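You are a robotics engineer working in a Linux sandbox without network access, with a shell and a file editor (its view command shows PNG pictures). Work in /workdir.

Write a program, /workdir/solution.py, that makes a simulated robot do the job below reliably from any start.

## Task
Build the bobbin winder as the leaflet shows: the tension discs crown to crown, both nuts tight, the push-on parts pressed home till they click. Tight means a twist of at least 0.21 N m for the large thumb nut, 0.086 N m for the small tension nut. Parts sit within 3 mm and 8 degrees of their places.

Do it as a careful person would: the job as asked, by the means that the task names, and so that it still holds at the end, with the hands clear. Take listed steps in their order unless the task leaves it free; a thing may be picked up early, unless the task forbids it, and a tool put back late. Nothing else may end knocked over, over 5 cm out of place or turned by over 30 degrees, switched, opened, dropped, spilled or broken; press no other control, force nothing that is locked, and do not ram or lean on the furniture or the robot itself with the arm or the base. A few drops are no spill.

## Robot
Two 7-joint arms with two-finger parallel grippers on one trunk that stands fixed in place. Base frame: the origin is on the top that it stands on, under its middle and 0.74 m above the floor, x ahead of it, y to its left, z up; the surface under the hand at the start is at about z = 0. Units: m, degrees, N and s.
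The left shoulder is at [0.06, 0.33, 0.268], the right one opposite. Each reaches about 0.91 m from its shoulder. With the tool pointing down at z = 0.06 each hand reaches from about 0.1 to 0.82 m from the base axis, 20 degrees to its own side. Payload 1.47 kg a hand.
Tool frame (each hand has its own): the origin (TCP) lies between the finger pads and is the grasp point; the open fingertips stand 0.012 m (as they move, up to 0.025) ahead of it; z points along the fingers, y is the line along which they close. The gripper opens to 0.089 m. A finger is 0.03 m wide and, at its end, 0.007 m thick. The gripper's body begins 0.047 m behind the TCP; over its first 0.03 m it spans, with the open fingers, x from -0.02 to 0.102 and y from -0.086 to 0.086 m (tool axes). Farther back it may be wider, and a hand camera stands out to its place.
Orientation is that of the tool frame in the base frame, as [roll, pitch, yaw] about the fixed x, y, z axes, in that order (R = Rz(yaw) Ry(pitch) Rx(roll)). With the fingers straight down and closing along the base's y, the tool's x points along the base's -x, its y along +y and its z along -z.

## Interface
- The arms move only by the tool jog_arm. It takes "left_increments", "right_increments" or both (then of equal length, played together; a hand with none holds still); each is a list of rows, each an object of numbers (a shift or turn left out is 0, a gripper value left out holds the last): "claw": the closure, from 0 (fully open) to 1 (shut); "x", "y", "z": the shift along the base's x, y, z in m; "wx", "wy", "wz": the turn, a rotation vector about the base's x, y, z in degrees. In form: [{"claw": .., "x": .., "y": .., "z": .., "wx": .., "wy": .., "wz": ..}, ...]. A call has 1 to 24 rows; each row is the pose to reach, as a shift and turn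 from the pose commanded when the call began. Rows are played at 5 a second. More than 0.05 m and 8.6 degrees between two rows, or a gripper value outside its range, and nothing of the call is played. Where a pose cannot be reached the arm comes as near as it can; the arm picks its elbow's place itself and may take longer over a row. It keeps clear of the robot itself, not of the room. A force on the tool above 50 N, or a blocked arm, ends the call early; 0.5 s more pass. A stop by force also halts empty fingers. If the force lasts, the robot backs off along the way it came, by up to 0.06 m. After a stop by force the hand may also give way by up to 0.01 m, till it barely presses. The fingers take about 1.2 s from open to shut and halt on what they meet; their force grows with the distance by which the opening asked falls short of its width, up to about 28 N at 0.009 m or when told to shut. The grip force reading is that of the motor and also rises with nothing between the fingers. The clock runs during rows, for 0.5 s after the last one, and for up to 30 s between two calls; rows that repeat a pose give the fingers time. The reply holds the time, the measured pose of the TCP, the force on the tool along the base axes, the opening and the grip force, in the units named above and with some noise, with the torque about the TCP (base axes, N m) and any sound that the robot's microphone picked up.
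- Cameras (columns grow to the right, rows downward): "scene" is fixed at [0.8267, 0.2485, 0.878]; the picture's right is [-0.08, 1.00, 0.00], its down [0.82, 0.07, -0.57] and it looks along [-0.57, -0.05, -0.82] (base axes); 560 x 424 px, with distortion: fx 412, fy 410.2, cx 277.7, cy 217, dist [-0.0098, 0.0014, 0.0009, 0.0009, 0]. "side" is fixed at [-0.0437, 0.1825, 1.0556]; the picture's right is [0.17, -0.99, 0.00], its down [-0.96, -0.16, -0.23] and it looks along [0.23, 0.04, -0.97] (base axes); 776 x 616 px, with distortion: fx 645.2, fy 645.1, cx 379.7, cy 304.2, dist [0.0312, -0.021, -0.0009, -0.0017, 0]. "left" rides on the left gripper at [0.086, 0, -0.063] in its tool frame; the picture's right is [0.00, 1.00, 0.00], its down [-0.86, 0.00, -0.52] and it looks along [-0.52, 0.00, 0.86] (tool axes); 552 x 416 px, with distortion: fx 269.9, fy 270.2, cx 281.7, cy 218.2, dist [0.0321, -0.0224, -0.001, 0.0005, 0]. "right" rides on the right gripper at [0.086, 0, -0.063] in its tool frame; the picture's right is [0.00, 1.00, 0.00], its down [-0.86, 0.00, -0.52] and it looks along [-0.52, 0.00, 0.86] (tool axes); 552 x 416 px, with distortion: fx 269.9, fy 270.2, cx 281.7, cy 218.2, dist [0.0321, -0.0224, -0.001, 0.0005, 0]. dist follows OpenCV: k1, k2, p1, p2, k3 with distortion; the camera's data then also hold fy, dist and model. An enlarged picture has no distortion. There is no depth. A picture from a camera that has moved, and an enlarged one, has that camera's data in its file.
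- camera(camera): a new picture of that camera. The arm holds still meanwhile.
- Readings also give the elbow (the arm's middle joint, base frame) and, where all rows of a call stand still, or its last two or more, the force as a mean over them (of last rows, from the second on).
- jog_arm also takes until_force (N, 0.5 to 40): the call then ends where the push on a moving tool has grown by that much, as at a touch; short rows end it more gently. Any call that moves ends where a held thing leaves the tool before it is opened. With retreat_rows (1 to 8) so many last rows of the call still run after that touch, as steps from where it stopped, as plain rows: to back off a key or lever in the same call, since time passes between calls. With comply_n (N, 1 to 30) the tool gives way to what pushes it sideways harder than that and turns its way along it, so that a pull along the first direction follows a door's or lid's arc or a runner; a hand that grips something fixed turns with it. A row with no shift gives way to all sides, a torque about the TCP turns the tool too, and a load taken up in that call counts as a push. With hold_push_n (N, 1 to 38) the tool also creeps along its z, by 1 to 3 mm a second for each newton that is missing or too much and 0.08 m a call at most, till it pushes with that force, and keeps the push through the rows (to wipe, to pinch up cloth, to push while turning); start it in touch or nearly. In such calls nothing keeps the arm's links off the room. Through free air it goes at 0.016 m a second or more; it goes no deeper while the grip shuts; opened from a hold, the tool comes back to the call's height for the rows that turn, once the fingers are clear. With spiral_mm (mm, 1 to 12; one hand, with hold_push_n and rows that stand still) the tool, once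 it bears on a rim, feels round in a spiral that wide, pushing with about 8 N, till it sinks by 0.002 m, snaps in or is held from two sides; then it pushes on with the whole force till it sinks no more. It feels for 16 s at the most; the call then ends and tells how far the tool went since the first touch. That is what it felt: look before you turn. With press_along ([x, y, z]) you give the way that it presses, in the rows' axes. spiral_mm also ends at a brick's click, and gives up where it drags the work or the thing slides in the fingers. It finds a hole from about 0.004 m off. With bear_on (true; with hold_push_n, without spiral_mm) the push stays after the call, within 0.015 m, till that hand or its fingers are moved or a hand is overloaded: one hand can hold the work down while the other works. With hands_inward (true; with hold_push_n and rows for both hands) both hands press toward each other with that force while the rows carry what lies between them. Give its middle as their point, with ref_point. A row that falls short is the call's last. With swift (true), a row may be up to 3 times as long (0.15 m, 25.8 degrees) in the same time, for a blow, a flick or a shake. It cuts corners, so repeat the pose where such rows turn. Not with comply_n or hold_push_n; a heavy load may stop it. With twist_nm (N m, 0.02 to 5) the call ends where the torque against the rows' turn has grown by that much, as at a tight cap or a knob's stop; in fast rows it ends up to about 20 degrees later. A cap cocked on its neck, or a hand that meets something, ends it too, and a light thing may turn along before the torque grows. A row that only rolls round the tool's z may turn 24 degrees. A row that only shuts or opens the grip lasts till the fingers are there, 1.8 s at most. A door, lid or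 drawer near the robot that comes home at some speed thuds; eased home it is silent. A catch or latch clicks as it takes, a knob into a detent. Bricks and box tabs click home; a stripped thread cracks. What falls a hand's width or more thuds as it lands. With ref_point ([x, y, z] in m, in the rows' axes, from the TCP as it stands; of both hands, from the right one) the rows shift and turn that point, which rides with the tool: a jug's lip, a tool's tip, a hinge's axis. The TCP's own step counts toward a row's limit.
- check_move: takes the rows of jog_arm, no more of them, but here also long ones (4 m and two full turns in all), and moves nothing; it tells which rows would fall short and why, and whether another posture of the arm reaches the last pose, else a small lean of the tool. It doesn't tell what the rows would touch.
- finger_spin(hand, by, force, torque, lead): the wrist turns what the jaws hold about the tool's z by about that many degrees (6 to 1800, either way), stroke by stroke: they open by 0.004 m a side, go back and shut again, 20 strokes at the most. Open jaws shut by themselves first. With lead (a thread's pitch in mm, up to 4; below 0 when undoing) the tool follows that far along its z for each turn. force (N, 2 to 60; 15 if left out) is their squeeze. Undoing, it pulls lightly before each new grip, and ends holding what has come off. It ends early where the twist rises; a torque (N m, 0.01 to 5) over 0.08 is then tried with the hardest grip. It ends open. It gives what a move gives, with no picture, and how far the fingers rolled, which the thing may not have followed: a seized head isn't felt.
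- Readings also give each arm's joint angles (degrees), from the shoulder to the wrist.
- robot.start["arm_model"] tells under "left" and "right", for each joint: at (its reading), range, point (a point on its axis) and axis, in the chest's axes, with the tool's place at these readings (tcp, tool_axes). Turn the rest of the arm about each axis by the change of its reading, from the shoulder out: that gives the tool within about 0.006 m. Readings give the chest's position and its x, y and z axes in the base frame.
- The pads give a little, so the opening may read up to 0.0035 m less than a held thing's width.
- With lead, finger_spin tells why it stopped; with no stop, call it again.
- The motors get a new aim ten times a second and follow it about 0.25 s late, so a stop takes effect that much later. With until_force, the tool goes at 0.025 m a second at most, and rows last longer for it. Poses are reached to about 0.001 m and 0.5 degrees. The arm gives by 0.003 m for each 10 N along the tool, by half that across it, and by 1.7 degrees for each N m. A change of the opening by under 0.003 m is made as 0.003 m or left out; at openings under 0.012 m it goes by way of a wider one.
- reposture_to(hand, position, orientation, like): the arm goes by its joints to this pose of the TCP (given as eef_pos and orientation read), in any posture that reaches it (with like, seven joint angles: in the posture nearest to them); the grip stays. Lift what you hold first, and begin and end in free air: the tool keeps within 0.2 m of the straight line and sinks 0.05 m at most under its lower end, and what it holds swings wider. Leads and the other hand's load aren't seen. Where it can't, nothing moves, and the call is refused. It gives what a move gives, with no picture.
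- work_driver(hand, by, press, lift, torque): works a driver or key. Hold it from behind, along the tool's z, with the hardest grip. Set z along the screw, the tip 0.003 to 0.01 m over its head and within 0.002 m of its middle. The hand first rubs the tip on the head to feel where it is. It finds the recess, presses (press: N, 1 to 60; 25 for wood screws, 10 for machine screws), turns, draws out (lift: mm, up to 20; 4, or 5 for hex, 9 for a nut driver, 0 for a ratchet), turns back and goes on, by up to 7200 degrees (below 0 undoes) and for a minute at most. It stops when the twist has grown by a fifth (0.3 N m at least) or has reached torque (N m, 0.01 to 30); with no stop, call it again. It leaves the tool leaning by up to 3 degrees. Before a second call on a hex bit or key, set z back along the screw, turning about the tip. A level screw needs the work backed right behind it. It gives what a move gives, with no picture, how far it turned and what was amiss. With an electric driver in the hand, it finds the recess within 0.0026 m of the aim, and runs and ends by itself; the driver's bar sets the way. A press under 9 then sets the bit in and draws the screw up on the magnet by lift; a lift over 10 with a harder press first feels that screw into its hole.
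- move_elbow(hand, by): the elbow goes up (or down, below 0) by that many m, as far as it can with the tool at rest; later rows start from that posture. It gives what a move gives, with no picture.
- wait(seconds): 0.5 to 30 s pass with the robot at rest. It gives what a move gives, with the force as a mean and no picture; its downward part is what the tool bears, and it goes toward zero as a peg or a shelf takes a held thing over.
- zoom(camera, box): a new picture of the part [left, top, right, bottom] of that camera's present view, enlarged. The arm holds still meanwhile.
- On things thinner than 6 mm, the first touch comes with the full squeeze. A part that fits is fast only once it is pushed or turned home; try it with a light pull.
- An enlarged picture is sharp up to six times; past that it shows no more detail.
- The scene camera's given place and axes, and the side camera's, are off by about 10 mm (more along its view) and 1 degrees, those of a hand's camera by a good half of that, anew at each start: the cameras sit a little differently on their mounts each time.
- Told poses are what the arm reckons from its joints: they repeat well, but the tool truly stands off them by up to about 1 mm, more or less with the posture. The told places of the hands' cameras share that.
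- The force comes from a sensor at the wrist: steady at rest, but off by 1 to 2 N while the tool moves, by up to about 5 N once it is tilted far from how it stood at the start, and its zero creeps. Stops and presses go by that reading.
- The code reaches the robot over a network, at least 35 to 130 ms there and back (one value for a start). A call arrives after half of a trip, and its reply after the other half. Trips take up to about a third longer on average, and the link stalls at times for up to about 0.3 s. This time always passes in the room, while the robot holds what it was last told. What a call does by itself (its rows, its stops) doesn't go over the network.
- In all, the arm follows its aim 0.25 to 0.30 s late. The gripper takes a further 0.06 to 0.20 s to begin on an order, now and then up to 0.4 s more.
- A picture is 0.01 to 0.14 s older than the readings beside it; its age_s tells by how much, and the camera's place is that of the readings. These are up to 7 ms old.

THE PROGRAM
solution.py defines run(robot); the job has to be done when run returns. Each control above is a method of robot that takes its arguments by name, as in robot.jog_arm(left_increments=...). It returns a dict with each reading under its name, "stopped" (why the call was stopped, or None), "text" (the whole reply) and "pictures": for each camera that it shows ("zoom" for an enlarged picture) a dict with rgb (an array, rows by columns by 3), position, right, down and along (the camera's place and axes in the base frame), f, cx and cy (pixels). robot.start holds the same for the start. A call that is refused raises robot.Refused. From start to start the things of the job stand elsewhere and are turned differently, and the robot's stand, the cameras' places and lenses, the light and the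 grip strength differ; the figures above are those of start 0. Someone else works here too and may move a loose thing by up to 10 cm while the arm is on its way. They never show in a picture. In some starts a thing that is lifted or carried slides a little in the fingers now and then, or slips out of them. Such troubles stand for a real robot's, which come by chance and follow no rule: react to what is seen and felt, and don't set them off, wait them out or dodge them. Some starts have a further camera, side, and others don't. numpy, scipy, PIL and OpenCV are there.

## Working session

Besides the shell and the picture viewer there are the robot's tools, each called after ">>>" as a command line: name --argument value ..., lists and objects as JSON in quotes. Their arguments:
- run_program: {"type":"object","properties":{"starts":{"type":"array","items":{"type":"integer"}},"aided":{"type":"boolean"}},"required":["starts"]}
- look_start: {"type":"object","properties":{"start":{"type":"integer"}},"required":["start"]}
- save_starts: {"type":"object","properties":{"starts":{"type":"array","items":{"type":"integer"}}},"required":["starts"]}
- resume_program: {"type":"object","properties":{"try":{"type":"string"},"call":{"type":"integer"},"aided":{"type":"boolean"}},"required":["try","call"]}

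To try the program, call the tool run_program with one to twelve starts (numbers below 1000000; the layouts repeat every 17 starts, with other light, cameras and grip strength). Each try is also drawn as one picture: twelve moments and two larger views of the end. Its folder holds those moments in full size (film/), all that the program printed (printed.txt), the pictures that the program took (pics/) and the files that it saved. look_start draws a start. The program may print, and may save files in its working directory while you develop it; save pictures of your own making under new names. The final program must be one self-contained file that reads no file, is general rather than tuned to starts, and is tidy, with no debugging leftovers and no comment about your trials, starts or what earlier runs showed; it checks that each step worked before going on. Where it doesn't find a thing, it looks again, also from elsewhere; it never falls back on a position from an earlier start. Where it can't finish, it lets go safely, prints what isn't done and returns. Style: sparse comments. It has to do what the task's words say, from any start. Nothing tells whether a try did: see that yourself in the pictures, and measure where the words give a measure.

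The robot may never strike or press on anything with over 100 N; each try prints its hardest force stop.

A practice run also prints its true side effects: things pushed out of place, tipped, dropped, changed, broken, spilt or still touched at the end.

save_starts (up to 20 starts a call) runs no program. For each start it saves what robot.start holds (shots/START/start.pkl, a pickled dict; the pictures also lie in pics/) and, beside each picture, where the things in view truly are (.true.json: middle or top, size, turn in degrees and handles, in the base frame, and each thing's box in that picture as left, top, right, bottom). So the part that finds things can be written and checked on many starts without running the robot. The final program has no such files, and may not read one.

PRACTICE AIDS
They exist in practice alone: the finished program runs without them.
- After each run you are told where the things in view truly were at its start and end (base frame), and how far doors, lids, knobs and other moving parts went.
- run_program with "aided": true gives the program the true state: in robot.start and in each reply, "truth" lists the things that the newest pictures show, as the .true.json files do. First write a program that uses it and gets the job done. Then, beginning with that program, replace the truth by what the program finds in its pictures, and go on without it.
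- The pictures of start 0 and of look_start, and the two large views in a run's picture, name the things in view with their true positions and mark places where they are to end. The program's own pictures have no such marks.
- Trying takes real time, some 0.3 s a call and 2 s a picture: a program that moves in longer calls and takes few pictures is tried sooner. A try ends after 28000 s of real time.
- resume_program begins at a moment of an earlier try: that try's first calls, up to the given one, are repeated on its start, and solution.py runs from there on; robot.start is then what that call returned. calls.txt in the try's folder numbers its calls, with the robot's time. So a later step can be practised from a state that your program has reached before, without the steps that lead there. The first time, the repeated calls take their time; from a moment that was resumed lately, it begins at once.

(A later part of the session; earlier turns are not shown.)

```bash
cd /workdir; mkdir -p v; python3 -c "
import pickle,cv2,numpy as np,json
ims=[]
for i in range(17):
    s=pickle.load(open(f'shots/{i}/start.pkl','rb'))
    im=s['pictures']['scene']['rgb'][:,:,::-1].copy()
    cv2.putText(im,str(i),(10,30),0,1,(0,255,255),2)
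    ims.append(im)
    print(i,list(s['pictures']),s['left_eef_pos'],s['right_eef_pos'],s['pictures']['scene']['position'],s['pictures']['scene']['f'],s['pictures']['scene']['rgb'].shape,s['pictures']['left']['f'],s['pictures']['left']['rgb'].shape,s['pictures']['side']['position'], s['chest position'])
ims.append(ims[0]*0)
for k in range(3):
    a=ims[k*6:k*6+6]
    cv2.imwrite(f'v/scene{k}.png',np.vstack([np.hstack(a[:3]),np.hstack(a[3:])]))
"
python3 - <<E
import json
for i in range(17):
    t=json.load(open(f'/workdir/shots/{i}/pics/000_scene.true.json'))['things']
    print('---',i)
    for x in t: print('  %-22s'%x['name'],x['centre'],x['size'],x['yaw'],x['tilt'],x['foot_top_z'], [k for k in x if k not in ('name','centre','size','yaw','tilt','foot_top_z','box')])
E
```

```text
0 ['scene', 'right', 'left', 'side'] [0.3809, 0.4597, 0.3524] [0.4629, -0.0135, 0.3047] [0.8267 0.2485 0.878 ] 412.0 (424, 560, 3) 269.9 (416, 552, 3) [-0.0437  0.1825  1.0556] [0.0002, 0.0001, 0.268]
1 ['scene', 'right', 'left', 'side'] [0.3549, 0.3993, 0.3255] [0.4625, -0.0159, 0.3029] [0.2919 1.0088 0.6115] 539.7 (424, 560, 3) 269.9 (416, 552, 3) [0.6268 0.352  0.9757] [0.0, -0.0001, 0.268]
2 ['scene', 'right', 'left', 'side'] [0.4155, 0.4647, 0.2845] [0.3883, 0.0515, 0.3003] [-0.1921 -0.2351  0.8265] 439.8 (424, 560, 3) 269.9 (416, 552, 3) [0.3325 0.4862 1.0444] [0.0, -0.0002, 0.2681]
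3 ['scene', 'right', 'left', 'side'] [0.3833, 0.2593, 0.3391] [0.3827, -0.0821, 0.2968] [-0.1384 -0.3246  0.642 ] 556.1 (424, 560, 3) 269.9 (416, 552, 3) [0.0228 0.0823 1.3352] [0.0, -0.0002, 0.2679]
4 ['scene', 'right', 'left', 'side'] [0.4143, 0.3363, 0.2786] [0.4631, -0.006, 0.3388] [0.3897 0.7208 0.7595] 466.8 (424, 560, 3) 269.9 (416, 552, 3) [-0.4703 -0.4214  0.4231] [-0.0001, -0.0, 0.2679]
5 ['scene', 'right', 'left', 'side'] [0.4461, 0.1228, 0.2801] [0.4179, -0.1996, 0.3065] [0.2841 0.697  0.7969] 573.0 (424, 560, 3) 269.9 (416, 552, 3) [-0.0126  0.0582  1.0052] [-0.0, 0.0001, 0.2681]
6 ['scene', 'right', 'left', 'side'] [0.4342, 0.3979, 0.3033] [0.4627, -0.0152, 0.3465] [-0.143  -0.267   0.8078] 513.9 (424, 560, 3) 269.9 (416, 552, 3) [0.3859 0.2826 1.0469] [-0.0001, -0.0, 0.2679]
7 ['scene', 'right', 'left', 'side'] [0.4112, 0.3137, 0.338] [0.3864, -0.0636, 0.3115] [0.2845 0.8262 0.5729] 467.6 (424, 560, 3) 269.9 (416, 552, 3) [-0.0219  0.2921  0.9392] [0.0001, 0.0, 0.2681]
8 ['scene', 'right', 'left', 'side'] [0.3559, 0.3983, 0.3396] [0.4632, 0.0053, 0.3111] [0.2269 1.0369 0.6489] 568.5 (424, 560, 3) 269.9 (416, 552, 3) [0.3206 0.3675 1.0769] [0.0001, 0.0001, 0.2681]
9 ['scene', 'right', 'left', 'side'] [0.3389, 0.1963, 0.3674] [0.3803, -0.0925, 0.3594] [-0.2406  0.1194  0.9161] 559.8 (424, 560, 3) 269.9 (416, 552, 3) [0.5689 0.1595 1.0641] [-0.0001, -0.0001, 0.2681]
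10 ['scene', 'right', 'left', 'side'] [0.3942, 0.5053, 0.2809] [0.3884, 0.05, 0.3129] [ 0.3466 -0.5655  0.6243] 516.6 (424, 560, 3) 269.9 (416, 552, 3) [ 0.021  -0.0556  1.0406] [-0.0002, -0.0, 0.2679]
11 ['scene', 'right', 'left', 'side'] [0.395, 0.2421, 0.3061] [0.3803, -0.0934, 0.3147] [-0.2479 -0.3014  0.7776] 474.5 (424, 560, 3) 269.9 (416, 552, 3) [0.0395 0.2857 1.0525] [-0.0002, 0.0002, 0.2681]
12 ['scene', 'right', 'left', 'side'] [0.444, 0.396, 0.2597] [0.52, -0.0432, 0.2683] [ 0.0021 -0.3018  0.8359] 499.8 (424, 560, 3) 269.9 (416, 552, 3) [0.3898 0.4844 0.9825] [0.0001, 0.0001, 0.2679]
13 ['scene', 'right', 'left', 'side'] [0.3588, 0.2927, 0.3233] [0.3897, -0.0366, 0.3071] [-0.0797 -0.3009  0.7728] 510.4 (424, 560, 3) 269.9 (416, 552, 3) [-0.1387  0.0317  1.3056] [-0.0, -0.0, 0.2679]
14 ['scene', 'right', 'left', 'side'] [0.4229, 0.444, 0.3544] [0.4627, -0.0103, 0.3517] [-0.3386 -0.2056  0.6798] 500.5 (424, 560, 3) 269.9 (416, 552, 3) [ 0.3396 -0.0118  1.0771] [-0.0, -0.0, 0.2681]
15 ['scene', 'right', 'left', 'side'] [0.4068, 0.2207, 0.2615] [0.3771, -0.1041, 0.3659] [0.3071 0.9323 0.6811] 573.0 (424, 560, 3) 269.9 (416, 552, 3) [0.0354 0.2366 0.9984] [0.0, -0.0001, 0.268]
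16 ['scene', 'right', 'left', 'side'] [0.3636, 0.3912, 0.3117] [0.4623, 0.0157, 0.2874] [-0.221  -0.0959  0.7672] 506.6 (424, 560, 3) 269.9 (416, 552, 3) [0.3542 0.6753 1.3051] [-0.0, 0.0, 0.2679]
--- 0
  axle bush              [0.32, 0.433, 0.012] [0.016, 0.015, 0.024] 97.0 0 [0.0, 0.024] []
  drive wheel            [0.618, 0.34, 0.013] [0.11, 0.11, 0.026] 71.0 0 [0.0, 0.026] []
  flat washer            [0.17, 0.057, 0.021] [0.025, 0.024, 0.002] -135.0 0 [0.02, 0.023] []
  bobbin spindle         [0.436, 0.312, 0.018] [0.025, 0.024, 0.036] 147.0 0 [0.0, 0.036] []
  steel bobbin           [0.408, 0.418, 0.006] [0.02, 0.019, 0.012] -159.0 0 [0.0, 0.012] []
  tension disc           [0.131, 0.018, 0.022] [0.026, 0.025, 0.004] -135.0 0 [0.02, 0.024] []
  tension disc           [0.092, -0.021, 0.022] [0.026, 0.025, 0.004] -135.0 180 [0.02, 0.024] []
  tension spring         [0.19, -0.014, 0.018] [0.013, 0.013, 0.014] -65.0 90 [0.01, 0.026] []
  felt pad               [0.209, 0.018, 0.022] [0.032, 0.03, 0.004] -135.0 0 [0.02, 0.024] []
  mint thread spool      [0.039, -0.155, 0.028] [0.027, 0.027, 0.056] 16.0 0 [0.0, 0.056] []
  large thumb nut        [0.251, 0.348, 0.008] [0.028, 0.027, 0.015] -65.0 0 [0.0, 0.015] []
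  crank knob             [0.495, 0.156, 0.01] [0.021, 0.021, 0.034] -21.0 86 [-0.001, 0.022] []
  rubber tyre            [0.131, -0.06, 0.024] [0.028, 0.028, 0.008] -135.0 0 [0.02, 0.028] []
  small tension nut      [0.507, 0.491, 0.006] [0.021, 0.02, 0.012] 167.0 0 [0.0, 0.012] []
  guide post             [0.308, 0.027, 0.007] [0.014, 0.014, 0.042] -25.0 90 [0.0, 0.014] []
  spool pin              [0.247, -0.021, 0.047] [0.018, 0.018, 0.086] -135.0 0 [0.004, 0.09] []
--- 1
  axle bush              [0.351, 0.41, 0.012] [0.016, 0.015, 0.024] 74.0 0 [0.0, 0.024] []
  drive wheel            [0.566, 0.261, 0.013] [0.11, 0.11, 0.026] -118.0 0 [0.0, 0.026] []
  flat washer            [0.17, 0.057, 0.021] [0.025, 0.024, 0.002] -135.0 0 [0.02, 0.023] []
  bobbin spindle         [0.567, 0.488, 0.018] [0.025, 0.024, 0.036] -50.0 0 [0.0, 0.036] []
  steel bobbin           [0.394, 0.006, 0.006] [0.02, 0.019, 0.012] 11.0 0 [0.0, 0.012] []
  tension disc           [0.131, 0.018, 0.022] [0.026, 0.025, 0.004] -135.0 0 [0.02, 0.024] []
  tension disc           [0.092, -0.021, 0.022] [0.026, 0.025, 0.004] -135.0 180 [0.02, 0.024] []
  tension spring         [0.154, -0.026, 0.019] [0.013, 0.013, 0.014] -145.0 0 [0.012, 0.026] []
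  felt pad               [0.209, 0.018, 0.022] [0.032, 0.03, 0.004] -135.0 0 [0.02, 0.024] []
  mint thread spool      [0.492, 0.124, 0.028] [0.027, 0.027, 0.056] -96.0 0 [0.0, 0.056] []
  large thumb nut        [0.335, 0.293, 0.008] [0.028, 0.027, 0.015] -168.0 0 [0.0, 0.015] []
  crank knob             [0.324, 0.49, 0.01] [0.021, 0.021, 0.034] 124.0 86 [-0.001, 0.022] []
  rubber tyre            [0.131, -0.06, 0.024] [0.028, 0.028, 0.008] -135.0 0 [0.02, 0.028] []
  small tension nut      [0.352, 0.348, 0.006] [0.021, 0.02, 0.012] -11.0 0 [0.0, 0.012] []
  guide post             [-0.02, 0.137, 0.007] [0.014, 0.014, 0.042] -162.0 90 [0.0, 0.014] []
  spool pin              [0.247, -0.021, 0.047] [0.018, 0.018, 0.086] -135.0 0 [0.004, 0.09] []
--- 2
  axle bush              [0.324, 0.274, 0.012] [0.016, 0.015, 0.024] -140.0 0 [0.0, 0.024] []
  drive wheel            [0.463, 0.489, 0.013] [0.11, 0.11, 0.026] 48.0 0 [0.0, 0.026] []
  flat washer            [0.17, 0.057, 0.021] [0.025, 0.024, 0.002] -135.0 0 [0.02, 0.023] []
  bobbin spindle         [0.397, 0.308, 0.018] [0.025, 0.024, 0.036] -60.0 0 [0.0, 0.036] []
  steel bobbin           [0.445, 0.179, 0.006] [0.02, 0.019, 0.012] 146.0 0 [0.0, 0.012] []
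  tension disc           [0.131, 0.018, 0.022] [0.026, 0.025, 0.004] -135.0 0 [0.02, 0.024] []
  tension disc           [0.092, -0.021, 0.022] [0.026, 0.025, 0.004] -135.0 180 [0.02, 0.024] []
  tension spring         [0.166, -0.01, 0.019] [0.013, 0.013, 0.014] -153.0 0 [0.012, 0.026] []
  felt pad               [0.209, 0.018, 0.022] [0.032, 0.03, 0.004] -135.0 0 [0.02, 0.024] []
  mint thread spool      [0.106, 0.188, 0.028] [0.027, 0.027, 0.056] -52.0 0 [0.0, 0.056] []
  large thumb nut        [0.259, 0.266, 0.008] [0.028, 0.027, 0.015] 44.0 0 [0.0, 0.015] []
  crank knob             [0.458, 0.26, 0.01] [0.021, 0.021, 0.034] -78.0 86 [-0.001, 0.022] []
  rubber tyre            [0.131, -0.06, 0.024] [0.028, 0.028, 0.008] -135.0 0 [0.02, 0.028] []
  small tension nut      [0.558, 0.156, 0.006] [0.021, 0.02, 0.012] -51.0 0 [0.0, 0.012] []
  guide post             [0.052, -0.124, 0.007] [0.014, 0.014, 0.042] 85.0 90 [0.0, 0.014] []
  spool pin              [0.247, -0.021, 0.047] [0.018, 0.018, 0.086] -135.0 0 [0.004, 0.09] []
--- 3
  axle bush              [0.417, 0.122, 0.012] [0.016, 0.015, 0.024] 162.0 0 [0.0, 0.024] []
  drive wheel            [0.417, 0.393, 0.013] [0.11, 0.11, 0.026] -12.0 0 [0.0, 0.026] []
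  flat washer            [0.28, 0.01, 0.021] [0.025, 0.024, 0.002] -90.0 0 [0.02, 0.023] []
  bobbin spindle         [0.445, 0.254, 0.018] [0.025, 0.024, 0.036] 60.0 0 [0.0, 0.036] []
  steel bobbin           [0.501, 0.179, 0.006] [0.02, 0.019, 0.012] -55.0 0 [0.0, 0.012] []
  tension disc           [0.28, -0.045, 0.022] [0.026, 0.025, 0.004] -90.0 0 [0.02, 0.024] []
  tension disc           [0.28, -0.1, 0.022] [0.026, 0.025, 0.004] -90.0 180 [0.02, 0.024] []
  tension spring         [0.324, -0.058, 0.019] [0.013, 0.013, 0.014] -79.0 0 [0.012, 0.026] []
  felt pad               [0.335, 0.01, 0.022] [0.032, 0.03, 0.004] -90.0 0 [0.02, 0.024] []
  mint thread spool      [0.489, 0.089, 0.028] [0.027, 0.027, 0.056] 119.0 0 [0.0, 0.056] []
  large thumb nut        [0.281, 0.552, 0.008] [0.028, 0.027, 0.015] -81.0 0 [0.0, 0.015] []
  crank knob             [0.174, 0.341, 0.01] [0.021, 0.021, 0.034] -138.0 86 [-0.001, 0.022] []
  rubber tyre            [0.335, -0.1, 0.024] [0.028, 0.028, 0.008] -90.0 0 [0.02, 0.028] []
  small tension nut      [0.322, 0.416, 0.006] [0.021, 0.02, 0.012] -7.0 0 [0.0, 0.012] []
  guide post             [0.459, -0.041, 0.007] [0.014, 0.014, 0.042] 17.0 90 [0.0, 0.014] []
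  spool pin              [0.39, 0.01, 0.047] [0.018, 0.018, 0.086] -90.0 0 [0.004, 0.09] []
--- 4
  axle bush              [0.188, 0.417, 0.012] [0.016, 0.015, 0.024] -44.0 0 [0.0, 0.024] []
  drive wheel            [0.237, 0.133, 0.013] [0.11, 0.11, 0.026] 10.0 0 [0.0, 0.026] []
  flat washer            [0.08, -0.04, 0.021] [0.025, 0.024, 0.002] -90.0 0 [0.02, 0.023] []
  steel bobbin           [0.239, 0.412, 0.006] [0.02, 0.019, 0.012] -69.0 0 [0.0, 0.012] []
  tension disc           [0.08, -0.095, 0.022] [0.026, 0.025, 0.004] -90.0 0 [0.02, 0.024] []
  tension disc           [0.08, -0.15, 0.022] [0.026, 0.025, 0.004] -90.0 180 [0.02, 0.024] []
  tension spring         [0.161, -0.103, 0.019] [0.013, 0.013, 0.014] -89.0 0 [0.012, 0.026] []
  felt pad               [0.135, -0.04, 0.022] [0.032, 0.03, 0.004] -90.0 0 [0.02, 0.024] []
  mint thread spool      [0.29, -0.027, 0.028] [0.027, 0.027, 0.056] -35.0 0 [0.0, 0.056] []
  large thumb nut        [-0.029, 0.277, 0.008] [0.028, 0.027, 0.015] 19.0 0 [0.0, 0.015] []
  crank knob             [0.074, 0.455, 0.01] [0.021, 0.021, 0.034] -31.0 86 [-0.001, 0.022] []
  rubber tyre            [0.135, -0.15, 0.024] [0.028, 0.028, 0.008] -90.0 0 [0.02, 0.028] []
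  small tension nut      [0.261, 0.302, 0.006] [0.021, 0.02, 0.012] -55.0 0 [0.0, 0.012] []
  guide post             [-0.048, -0.14, 0.007] [0.014, 0.014, 0.042] 50.0 90 [0.0, 0.014] []
  spool pin              [0.19, -0.04, 0.047] [0.018, 0.018, 0.086] -90.0 0 [0.004, 0.09] []
  spool stopper          [0.19, -0.15, 0.027] [0.028, 0.027, 0.013] -90.0 0 [0.02, 0.033] []
--- 5
  axle bush              [0.309, 0.042, 0.012] [0.016, 0.015, 0.024] 23.0 0 [0.0, 0.024] []
  drive wheel            [0.6, 0.196, 0.013] [0.11, 0.11, 0.026] 27.0 0 [0.0, 0.026] []
  flat washer            [0.099, -0.014, 0.021] [0.025, 0.024, 0.002] -135.0 0 [0.02, 0.023] []
  bobbin spindle         [0.442, 0.272, 0.018] [0.025, 0.024, 0.036] 64.0 0 [0.0, 0.036] []
  steel bobbin           [0.351, 0.018, 0.006] [0.02, 0.019, 0.012] 87.0 0 [0.0, 0.012] []
  tension disc           [0.06, -0.053, 0.022] [0.026, 0.025, 0.004] -135.0 0 [0.02, 0.024] []
  tension disc           [0.021, -0.092, 0.022] [0.026, 0.025, 0.004] -135.0 180 [0.02, 0.024] []
  tension spring         [0.116, -0.1, 0.019] [0.013, 0.013, 0.014] -142.0 0 [0.012, 0.026] []
  felt pad               [0.138, -0.053, 0.022] [0.032, 0.03, 0.004] -135.0 0 [0.02, 0.024] []
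  mint thread spool      [0.153, -0.204, 0.028] [0.027, 0.027, 0.056] 37.0 0 [0.0, 0.056] []
  large thumb nut        [0.143, 0.116, 0.008] [0.028, 0.027, 0.015] -144.0 0 [0.0, 0.015] []
  crank knob             [0.192, 0.329, 0.01] [0.021, 0.021, 0.034] 162.0 86 [-0.001, 0.022] []
  rubber tyre            [0.06, -0.131, 0.024] [0.028, 0.028, 0.008] -135.0 0 [0.02, 0.028] []
  small tension nut      [0.354, 0.302, 0.006] [0.021, 0.02, 0.012] 72.0 0 [0.0, 0.012] []
  guide post             [-0.047, -0.106, 0.007] [0.014, 0.014, 0.042] -49.0 90 [0.0, 0.014] []
  spool pin              [0.177, -0.092, 0.047] [0.018, 0.018, 0.086] -135.0 0 [0.004, 0.09] []
--- 6
  axle bush              [0.399, 0.599, 0.012] [0.016, 0.015, 0.024] -72.0 0 [0.0, 0.024] []
  drive wheel            [0.414, 0.415, 0.013] [0.11, 0.11, 0.026] 57.0 0 [0.0, 0.026] []
  flat washer            [0.28, 0.01, 0.021] [0.025, 0.024, 0.002] -90.0 0 [0.02, 0.023] []
  bobbin spindle         [0.45, 0.198, 0.018] [0.025, 0.024, 0.036] -92.0 0 [0.0, 0.036] []
  steel bobbin           [0.227, 0.256, 0.006] [0.02, 0.019, 0.012] 124.0 0 [0.0, 0.012] []
  tension disc           [0.28, -0.045, 0.022] [0.026, 0.025, 0.004] -90.0 0 [0.02, 0.024] []
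  tension disc           [0.28, -0.1, 0.022] [0.026, 0.025, 0.004] -90.0 180 [0.02, 0.024] []
  tension spring         [0.341, -0.062, 0.019] [0.013, 0.013, 0.014] -98.0 0 [0.012, 0.026] []
  felt pad               [0.335, 0.01, 0.022] [0.032, 0.03, 0.004] -90.0 0 [0.02, 0.024] []
  mint thread spool      [0.131, 0.095, 0.028] [0.027, 0.027, 0.056] 139.0 0 [0.0, 0.056] []
  large thumb nut        [0.198, 0.176, 0.008] [0.028, 0.027, 0.015] -39.0 0 [0.0, 0.015] []
  crank knob             [0.263, 0.375, 0.01] [0.021, 0.021, 0.034] -100.0 86 [-0.001, 0.022] []
  rubber tyre            [0.335, -0.1, 0.024] [0.028, 0.028, 0.008] -90.0 0 [0.02, 0.028] []
  small tension nut      [0.255, 0.488, 0.006] [0.021, 0.02, 0.012] -124.0 0 [0.0, 0.012] []
  guide post             [0.213, 0.12, 0.007] [0.014, 0.014, 0.042] 79.0 90 [0.0, 0.014] []
  spool pin              [0.39, 0.01, 0.047] [0.018, 0.018, 0.086] -90.0 0 [0.004, 0.09] []
--- 7
  axle bush              [0.403, 0.252, 0.012] [0.016, 0.015, 0.024] -151.0 0 [0.0, 0.024] []
  drive wheel            [0.463, 0.122, 0.013] [0.11, 0.11, 0.026] -131.0 0 [0.0, 0.026] []
  flat washer            [0.099, -0.014, 0.021] [0.025, 0.024, 0.002] -135.0 0 [0.02, 0.023] []
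  bobbin spindle         [0.529, 0.236, 0.018] [0.025, 0.024, 0.036] -18.0 0 [0.0, 0.036] []
  steel bobbin           [0.253, 0.343, 0.006] [0.02, 0.019, 0.012] 60.0 0 [0.0, 0.012] []
  tension disc           [0.06, -0.053, 0.022] [0.026, 0.025, 0.004] -135.0 0 [0.02, 0.024] []
  tension disc           [0.021, -0.092, 0.022] [0.026, 0.025, 0.004] -135.0 180 [0.02, 0.024] []
  tension spring         [0.104, -0.115, 0.019] [0.013, 0.013, 0.014] -135.0 0 [0.012, 0.026] []
  felt pad               [0.138, -0.053, 0.022] [0.032, 0.03, 0.004] -135.0 0 [0.02, 0.024] []
  mint thread spool      [0.36, 0.02, 0.028] [0.027, 0.027, 0.056] -54.0 0 [0.0, 0.056] []
  large thumb nut        [0.173, 0.192, 0.008] [0.028, 0.027, 0.015] -120.0 0 [0.0, 0.015] []
  crank knob             [0.32, 0.408, 0.01] [0.021, 0.021, 0.034] -179.0 86 [-0.001, 0.022] []
  rubber tyre            [0.06, -0.131, 0.024] [0.028, 0.028, 0.008] -135.0 0 [0.02, 0.028] []
  small tension nut      [0.249, 0.28, 0.006] [0.021, 0.02, 0.012] 141.0 0 [0.0, 0.012] []
  guide post             [0.017, 0.124, 0.007] [0.014, 0.014, 0.042] -21.0 90 [0.0, 0.014] []
  spool pin              [0.177, -0.092, 0.047] [0.018, 0.018, 0.086] -135.0 0 [0.004, 0.09] []
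--- 8
  axle bush              [0.162, 0.15, 0.012] [0.016, 0.015, 0.024] -30.0 0 [0.0, 0.024] []
  drive wheel            [0.662, 0.242, 0.013] [0.11, 0.11, 0.026] -125.0 0 [0.0, 0.026] []
  flat washer            [0.156, 0.049, 0.018] [0.025, 0.024, 0.002] -134.0 22 [0.01, 0.025] []
  bobbin spindle         [0.31, 0.501, 0.018] [0.025, 0.024, 0.036] -151.0 0 [0.0, 0.036] []
  steel bobbin           [0.479, 0.18, 0.006] [0.02, 0.019, 0.012] 170.0 0 [0.0, 0.012] []
  tension disc           [0.131, 0.018, 0.022] [0.026, 0.025, 0.004] -135.0 0 [0.02, 0.024] []
  tension disc           [0.092, -0.021, 0.022] [0.026, 0.025, 0.004] -135.0 180 [0.02, 0.024] []
  tension spring         [0.15, -0.02, 0.019] [0.013, 0.013, 0.014] -130.0 0 [0.012, 0.026] []
  felt pad               [0.209, 0.018, 0.022] [0.032, 0.03, 0.004] -135.0 0 [0.02, 0.024] []
  mint thread spool      [0.374, 0.003, 0.028] [0.027, 0.027, 0.056] -133.0 0 [0.0, 0.056] []
  large thumb nut        [0.55, 0.335, 0.008] [0.028, 0.027, 0.015] 55.0 0 [0.0, 0.015] []
  crank knob             [0.481, 0.364, 0.01] [0.021, 0.021, 0.034] 17.0 86 [-0.001, 0.022] []
  rubber tyre            [0.131, -0.06, 0.024] [0.028, 0.028, 0.008] -135.0 0 [0.02, 0.028] []
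  small tension nut      [0.519, 0.218, 0.006] [0.021, 0.02, 0.012] -43.0 0 [0.0, 0.012] []
  guide post             [0.316, 0.021, 0.007] [0.014, 0.014, 0.042] -90.0 90 [0.0, 0.014] []
  spool pin              [0.247, -0.021, 0.047] [0.018, 0.018, 0.086] -135.0 0 [0.004, 0.09] []
--- 9
  axle bush              [0.499, 0.138, 0.012] [0.016, 0.015, 0.024] 92.0 0 [0.0, 0.024] []
  drive wheel            [0.534, 0.547, 0.013] [0.11, 0.11, 0.026] -149.0 0 [0.0, 0.026] []
  flat washer            [0.17, 0.057, 0.021] [0.025, 0.024, 0.002] -135.0 0 [0.02, 0.023] []
  bobbin spindle         [0.297, 0.318, 0.018] [0.025, 0.024, 0.036] 26.0 0 [0.0, 0.036] []
  steel bobbin           [0.486, 0.095, 0.006] [0.02, 0.019, 0.012] -131.0 0 [0.0, 0.012] []
  tension disc           [0.131, 0.018, 0.022] [0.026, 0.025, 0.004] -135.0 0 [0.02, 0.024] []
  tension disc           [0.092, -0.021, 0.022] [0.026, 0.025, 0.004] -135.0 180 [0.02, 0.024] []
  tension spring         [0.175, -0.032, 0.019] [0.013, 0.013, 0.014] -121.0 0 [0.012, 0.026] []
  felt pad               [0.209, 0.018, 0.022] [0.032, 0.03, 0.004] -135.0 0 [0.02, 0.024] []
  mint thread spool      [0.104, -0.134, 0.028] [0.027, 0.027, 0.056] -97.0 0 [0.0, 0.056] []
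  large thumb nut        [0.309, 0.455, 0.008] [0.028, 0.027, 0.015] 19.0 0 [0.0, 0.015] []
  crank knob             [0.195, 0.224, 0.01] [0.021, 0.021, 0.034] 122.0 86 [-0.001, 0.022] []
  rubber tyre            [0.131, -0.06, 0.024] [0.028, 0.028, 0.008] -135.0 0 [0.02, 0.028] []
  small tension nut      [0.484, 0.289, 0.006] [0.021, 0.02, 0.012] -86.0 0 [0.0, 0.012] []
  guide post             [0.333, 0.047, 0.007] [0.014, 0.014, 0.042] 174.0 90 [0.0, 0.014] []
  spool pin              [0.247, -0.021, 0.047] [0.018, 0.018, 0.086] -135.0 0 [0.004, 0.09] []
--- 10
  axle bush              [0.166, 0.522, 0.012] [0.016, 0.015, 0.024] -34.0 0 [0.0, 0.024] []
  drive wheel            [0.3, 0.392, 0.013] [0.11, 0.11, 0.026] 81.0 0 [0.0, 0.026] []
  flat washer            [0.23, 0.01, 0.021] [0.025, 0.024, 0.002] -90.0 0 [0.02, 0.023] []
  bobbin spindle         [0.358, 0.212, 0.018] [0.025, 0.024, 0.036] -67.0 0 [0.0, 0.036] []
  steel bobbin           [0.143, 0.248, 0.006] [0.02, 0.019, 0.012] -29.0 0 [0.0, 0.012] []
  tension disc           [0.23, -0.045, 0.022] [0.026, 0.025, 0.004] -90.0 0 [0.02, 0.024] []
  tension disc           [0.23, -0.1, 0.022] [0.026, 0.025, 0.004] -90.0 180 [0.02, 0.024] []
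  tension spring         [0.319, -0.037, 0.019] [0.013, 0.013, 0.014] -73.0 0 [0.012, 0.026] []
  felt pad               [0.285, 0.01, 0.022] [0.032, 0.03, 0.004] -90.0 0 [0.02, 0.024] []
  mint thread spool      [0.064, 0.145, 0.028] [0.027, 0.027, 0.056] 70.0 0 [0.0, 0.056] []
  large thumb nut        [0.163, 0.451, 0.008] [0.028, 0.027, 0.015] -128.0 0 [0.0, 0.015] []
  crank knob             [0.232, 0.512, 0.01] [0.021, 0.021, 0.034] 39.0 86 [-0.001, 0.022] []
  rubber tyre            [0.285, -0.1, 0.024] [0.028, 0.028, 0.008] -90.0 0 [0.02, 0.028] []
  small tension nut      [0.407, 0.487, 0.006] [0.021, 0.02, 0.012] 125.0 0 [0.0, 0.012] []
  guide post             [0.523, -0.007, 0.007] [0.014, 0.014, 0.042] 158.0 90 [0.0, 0.014] []
  spool pin              [0.34, 0.01, 0.047] [0.018, 0.018, 0.086] -90.0 0 [0.004, 0.09] []
--- 11
  axle bush              [0.308, 0.417, 0.012] [0.016, 0.015, 0.024] 93.0 0 [0.0, 0.024] []
  drive wheel            [0.386, 0.307, 0.013] [0.11, 0.11, 0.026] -142.0 0 [0.0, 0.026] []
  flat washer            [0.23, 0.01, 0.021] [0.025, 0.024, 0.002] -90.0 0 [0.02, 0.023] []
  bobbin spindle         [0.394, 0.116, 0.018] [0.025, 0.024, 0.036] 39.0 0 [0.0, 0.036] []
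  steel bobbin           [0.348, 0.421, 0.006] [0.02, 0.019, 0.012] -44.0 0 [0.0, 0.012] []
  tension disc           [0.23, -0.045, 0.022] [0.026, 0.025, 0.004] -90.0 0 [0.02, 0.024] []
  tension disc           [0.23, -0.1, 0.022] [0.026, 0.025, 0.004] -90.0 180 [0.02, 0.024] []
  tension spring         [0.273, -0.044, 0.019] [0.013, 0.013, 0.014] -92.0 0 [0.012, 0.026] []
  felt pad               [0.285, 0.01, 0.022] [0.032, 0.03, 0.004] -90.0 0 [0.02, 0.024] []
  mint thread spool      [0.139, -0.133, 0.028] [0.027, 0.027, 0.056] 146.0 0 [0.0, 0.056] []
  large thumb nut        [0.175, 0.515, 0.008] [0.028, 0.027, 0.015] -167.0 0 [0.0, 0.015] []
  crank knob             [0.089, 0.21, 0.01] [0.021, 0.021, 0.034] 57.0 86 [-0.001, 0.022] []
  rubber tyre            [0.319, -0.101, 0.016] [0.028, 0.028, 0.008] -91.0 0 [0.012, 0.02] []
  small tension nut      [0.205, 0.371, 0.006] [0.021, 0.02, 0.012] 54.0 0 [0.0, 0.012] []
  guide post             [0.17, 0.169, 0.007] [0.014, 0.014, 0.042] 56.0 90 [0.0, 0.014] []
  spool pin              [0.34, 0.01, 0.047] [0.018, 0.018, 0.086] -90.0 0 [0.004, 0.09] []
--- 12
  axle bush              [0.301, 0.418, 0.012] [0.016, 0.015, 0.024] -139.0 0 [0.0, 0.024] []
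  drive wheel            [0.422, 0.084, 0.013] [0.11, 0.11, 0.026] -68.0 0 [0.0, 0.026] []
  flat washer            [0.17, 0.057, 0.021] [0.025, 0.024, 0.002] -135.0 0 [0.02, 0.023] []
  bobbin spindle         [0.187, 0.191, 0.018] [0.025, 0.024, 0.036] -11.0 0 [0.0, 0.036] []
  steel bobbin           [0.31, 0.249, 0.006] [0.02, 0.019, 0.012] -14.0 0 [0.0, 0.012] []
  tension disc           [0.131, 0.018, 0.022] [0.026, 0.025, 0.004] -135.0 0 [0.02, 0.024] []
  tension disc           [0.092, -0.021, 0.022] [0.026, 0.025, 0.004] -135.0 180 [0.02, 0.024] []
  tension spring         [0.156, -0.023, 0.019] [0.013, 0.013, 0.014] -145.0 0 [0.012, 0.026] []
  felt pad               [0.209, 0.018, 0.022] [0.032, 0.03, 0.004] -135.0 0 [0.02, 0.024] []
  mint thread spool      [0.278, -0.078, 0.028] [0.027, 0.027, 0.056] 154.0 0 [0.0, 0.056] []
  large thumb nut        [0.517, 0.303, 0.008] [0.028, 0.027, 0.015] -140.0 0 [0.0, 0.015] []
  crank knob             [0.264, 0.273, 0.01] [0.021, 0.021, 0.034] -94.0 86 [-0.001, 0.022] []
  rubber tyre            [0.131, -0.06, 0.024] [0.028, 0.028, 0.008] -135.0 0 [0.02, 0.028] []
  small tension nut      [0.576, 0.213, 0.006] [0.021, 0.02, 0.012] 1.0 0 [0.0, 0.012] []
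  guide post             [0.37, -0.026, 0.007] [0.014, 0.014, 0.042] 120.0 90 [0.0, 0.014] []
  spool pin              [0.247, -0.021, 0.047] [0.018, 0.018, 0.086] -135.0 0 [0.004, 0.09] []
--- 13
  axle bush              [0.358, 0.186, 0.012] [0.016, 0.015, 0.024] -108.0 0 [0.0, 0.024] []
  drive wheel            [0.304, 0.4, 0.013] [0.11, 0.11, 0.026] 160.0 0 [0.0, 0.026] []
  flat washer            [0.18, 0.01, 0.021] [0.025, 0.024, 0.002] -90.0 0 [0.02, 0.023] []
  bobbin spindle         [0.339, 0.242, 0.018] [0.025, 0.024, 0.036] 180.0 0 [0.0, 0.036] []
  steel bobbin           [0.303, 0.541, 0.006] [0.02, 0.019, 0.012] 52.0 0 [0.0, 0.012] []
  tension disc           [0.18, -0.045, 0.022] [0.026, 0.025, 0.004] -90.0 0 [0.02, 0.024] []
  tension disc           [0.18, -0.1, 0.022] [0.026, 0.025, 0.004] -90.0 180 [0.02, 0.024] []
  tension spring         [0.275, -0.063, 0.019] [0.013, 0.013, 0.014] -84.0 0 [0.012, 0.026] []
  felt pad               [0.235, 0.01, 0.022] [0.032, 0.03, 0.004] -90.0 0 [0.02, 0.024] []
  mint thread spool      [0.324, 0.072, 0.028] [0.027, 0.027, 0.056] -125.0 0 [0.0, 0.056] []
  large thumb nut        [0.108, 0.103, 0.008] [0.028, 0.027, 0.015] -20.0 0 [0.0, 0.015] []
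  rubber tyre            [0.235, -0.1, 0.024] [0.028, 0.028, 0.008] -90.0 0 [0.02, 0.028] []
  small tension nut      [0.111, 0.186, 0.006] [0.021, 0.02, 0.012] 59.0 0 [0.0, 0.012] []
  guide post             [0.38, 0.121, 0.007] [0.014, 0.014, 0.042] -14.0 90 [0.0, 0.014] []
  spool pin              [0.29, 0.01, 0.047] [0.018, 0.018, 0.086] -90.0 0 [0.004, 0.09] []
  spool stopper          [0.29, -0.1, 0.027] [0.028, 0.027, 0.013] -90.0 0 [0.02, 0.033] []
--- 14
  axle bush              [0.542, 0.489, 0.012] [0.016, 0.015, 0.024] 58.0 0 [0.0, 0.024] []
  drive wheel            [0.722, 0.265, 0.013] [0.11, 0.11, 0.026] -159.0 0 [0.0, 0.026] []
  flat washer            [0.17, 0.057, 0.021] [0.025, 0.024, 0.002] -135.0 0 [0.02, 0.023] []
  bobbin spindle         [0.582, 0.349, 0.018] [0.025, 0.024, 0.036] -119.0 0 [0.0, 0.036] []
  steel bobbin           [0.439, 0.305, 0.006] [0.02, 0.019, 0.012] 84.0 0 [0.0, 0.012] []
  tension disc           [0.131, 0.018, 0.022] [0.026, 0.025, 0.004] -135.0 0 [0.02, 0.024] []
  tension disc           [0.092, -0.021, 0.022] [0.026, 0.025, 0.004] -135.0 180 [0.02, 0.024] []
  tension spring         [0.162, -0.008, 0.019] [0.013, 0.013, 0.014] -130.0 0 [0.012, 0.026] []
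  felt pad               [0.209, 0.018, 0.022] [0.032, 0.03, 0.004] -135.0 0 [0.02, 0.024] []
  mint thread spool      [0.143, -0.194, 0.028] [0.027, 0.027, 0.056] 89.0 0 [0.0, 0.056] []
  large thumb nut        [0.241, 0.218, 0.008] [0.028, 0.027, 0.015] 16.0 0 [0.0, 0.015] []
  crank knob             [0.536, 0.278, 0.01] [0.021, 0.021, 0.034] -76.0 86 [-0.001, 0.022] []
  rubber tyre            [0.131, -0.06, 0.024] [0.028, 0.028, 0.008] -135.0 0 [0.02, 0.028] []
  small tension nut      [0.329, 0.451, 0.006] [0.021, 0.02, 0.012] 25.0 0 [0.0, 0.012] []
  guide post             [0.323, 0.025, 0.007] [0.014, 0.014, 0.042] -134.0 90 [0.0, 0.014] []
  spool pin              [0.247, -0.021, 0.047] [0.018, 0.018, 0.086] -135.0 0 [0.004, 0.09] []
--- 15
  axle bush              [0.477, 0.108, 0.012] [0.016, 0.015, 0.024] -117.0 0 [0.0, 0.024] []
  drive wheel            [0.552, 0.252, 0.013] [0.11, 0.11, 0.026] -154.0 0 [0.0, 0.026] []
  flat washer            [0.169, 0.056, 0.021] [0.025, 0.024, 0.002] -138.0 0 [0.02, 0.023] []
  bobbin spindle         [0.178, 0.173, 0.018] [0.025, 0.024, 0.036] -25.0 0 [0.0, 0.036] []
  steel bobbin           [0.327, 0.32, 0.006] [0.02, 0.019, 0.012] 128.0 0 [0.0, 0.012] []
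  tension disc           [0.131, 0.018, 0.022] [0.026, 0.025, 0.004] -135.0 0 [0.02, 0.024] []
  tension disc           [0.092, -0.021, 0.022] [0.026, 0.025, 0.004] -135.0 180 [0.02, 0.024] []
  tension spring         [0.149, -0.024, 0.019] [0.013, 0.013, 0.014] -142.0 0 [0.012, 0.026] []
  felt pad               [0.209, 0.018, 0.022] [0.032, 0.03, 0.004] -135.0 0 [0.02, 0.024] []
  mint thread spool      [0.284, -0.133, 0.028] [0.027, 0.027, 0.056] -49.0 0 [0.0, 0.056] []
  large thumb nut        [0.374, 0.339, 0.008] [0.028, 0.027, 0.015] -50.0 0 [0.0, 0.015] []
  crank knob             [0.221, 0.307, 0.01] [0.021, 0.021, 0.034] -102.0 86 [-0.001, 0.022] []
  rubber tyre            [0.131, -0.06, 0.024] [0.028, 0.028, 0.008] -135.0 0 [0.02, 0.028] []
  small tension nut      [0.597, 0.415, 0.006] [0.021, 0.02, 0.012] -4.0 0 [0.0, 0.012] []
  guide post             [0.45, 0.132, 0.007] [0.014, 0.014, 0.042] -125.0 90 [0.0, 0.014] []
  spool pin              [0.247, -0.021, 0.047] [0.018, 0.018, 0.086] -135.0 0 [0.004, 0.09] []
--- 16
  axle bush              [0.485, 0.296, 0.012] [0.016, 0.015, 0.024] 95.0 0 [0.0, 0.024] []
  drive wheel            [0.555, 0.202, 0.013] [0.11, 0.11, 0.026] -128.0 0 [0.0, 0.026] []
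  flat washer            [0.17, 0.057, 0.021] [0.025, 0.024, 0.002] -135.0 0 [0.02, 0.023] []
  bobbin spindle         [0.46, 0.344, 0.018] [0.025, 0.024, 0.036] 123.0 0 [0.0, 0.036] []
  steel bobbin           [0.545, 0.338, 0.006] [0.02, 0.019, 0.012] -126.0 0 [0.0, 0.012] []
  tension disc           [0.131, 0.018, 0.022] [0.026, 0.025, 0.004] -135.0 0 [0.02, 0.024] []
  tension disc           [0.092, -0.021, 0.022] [0.026, 0.025, 0.004] -135.0 180 [0.02, 0.024] []
  tension spring         [0.163, -0.033, 0.019] [0.013, 0.013, 0.014] -129.0 0 [0.012, 0.026] []
  felt pad               [0.209, 0.018, 0.022] [0.032, 0.03, 0.004] -135.0 0 [0.02, 0.024] []
  mint thread spool      [0.454, 0.065, 0.028] [0.027, 0.027, 0.056] -2.0 0 [0.0, 0.056] []
  large thumb nut        [0.681, 0.33, 0.008] [0.028, 0.027, 0.015] 74.0 0 [0.0, 0.015] []
  crank knob             [0.258, 0.284, 0.01] [0.021, 0.021, 0.034] 97.0 86 [-0.001, 0.022] []
  rubber tyre            [0.131, -0.06, 0.024] [0.028, 0.028, 0.008] -135.0 0 [0.02, 0.028] []
  small tension nut      [0.311, 0.307, 0.006] [0.021, 0.02, 0.012] 153.0 0 [0.0, 0.012] []
  guide post             [0.373, 0.098, 0.007] [0.014, 0.014, 0.042] 17.0 90 [0.0, 0.014] []
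  spool pin              [0.247, -0.021, 0.047] [0.018, 0.018, 0.086] -135.0 0 [0.004, 0.09] []
```

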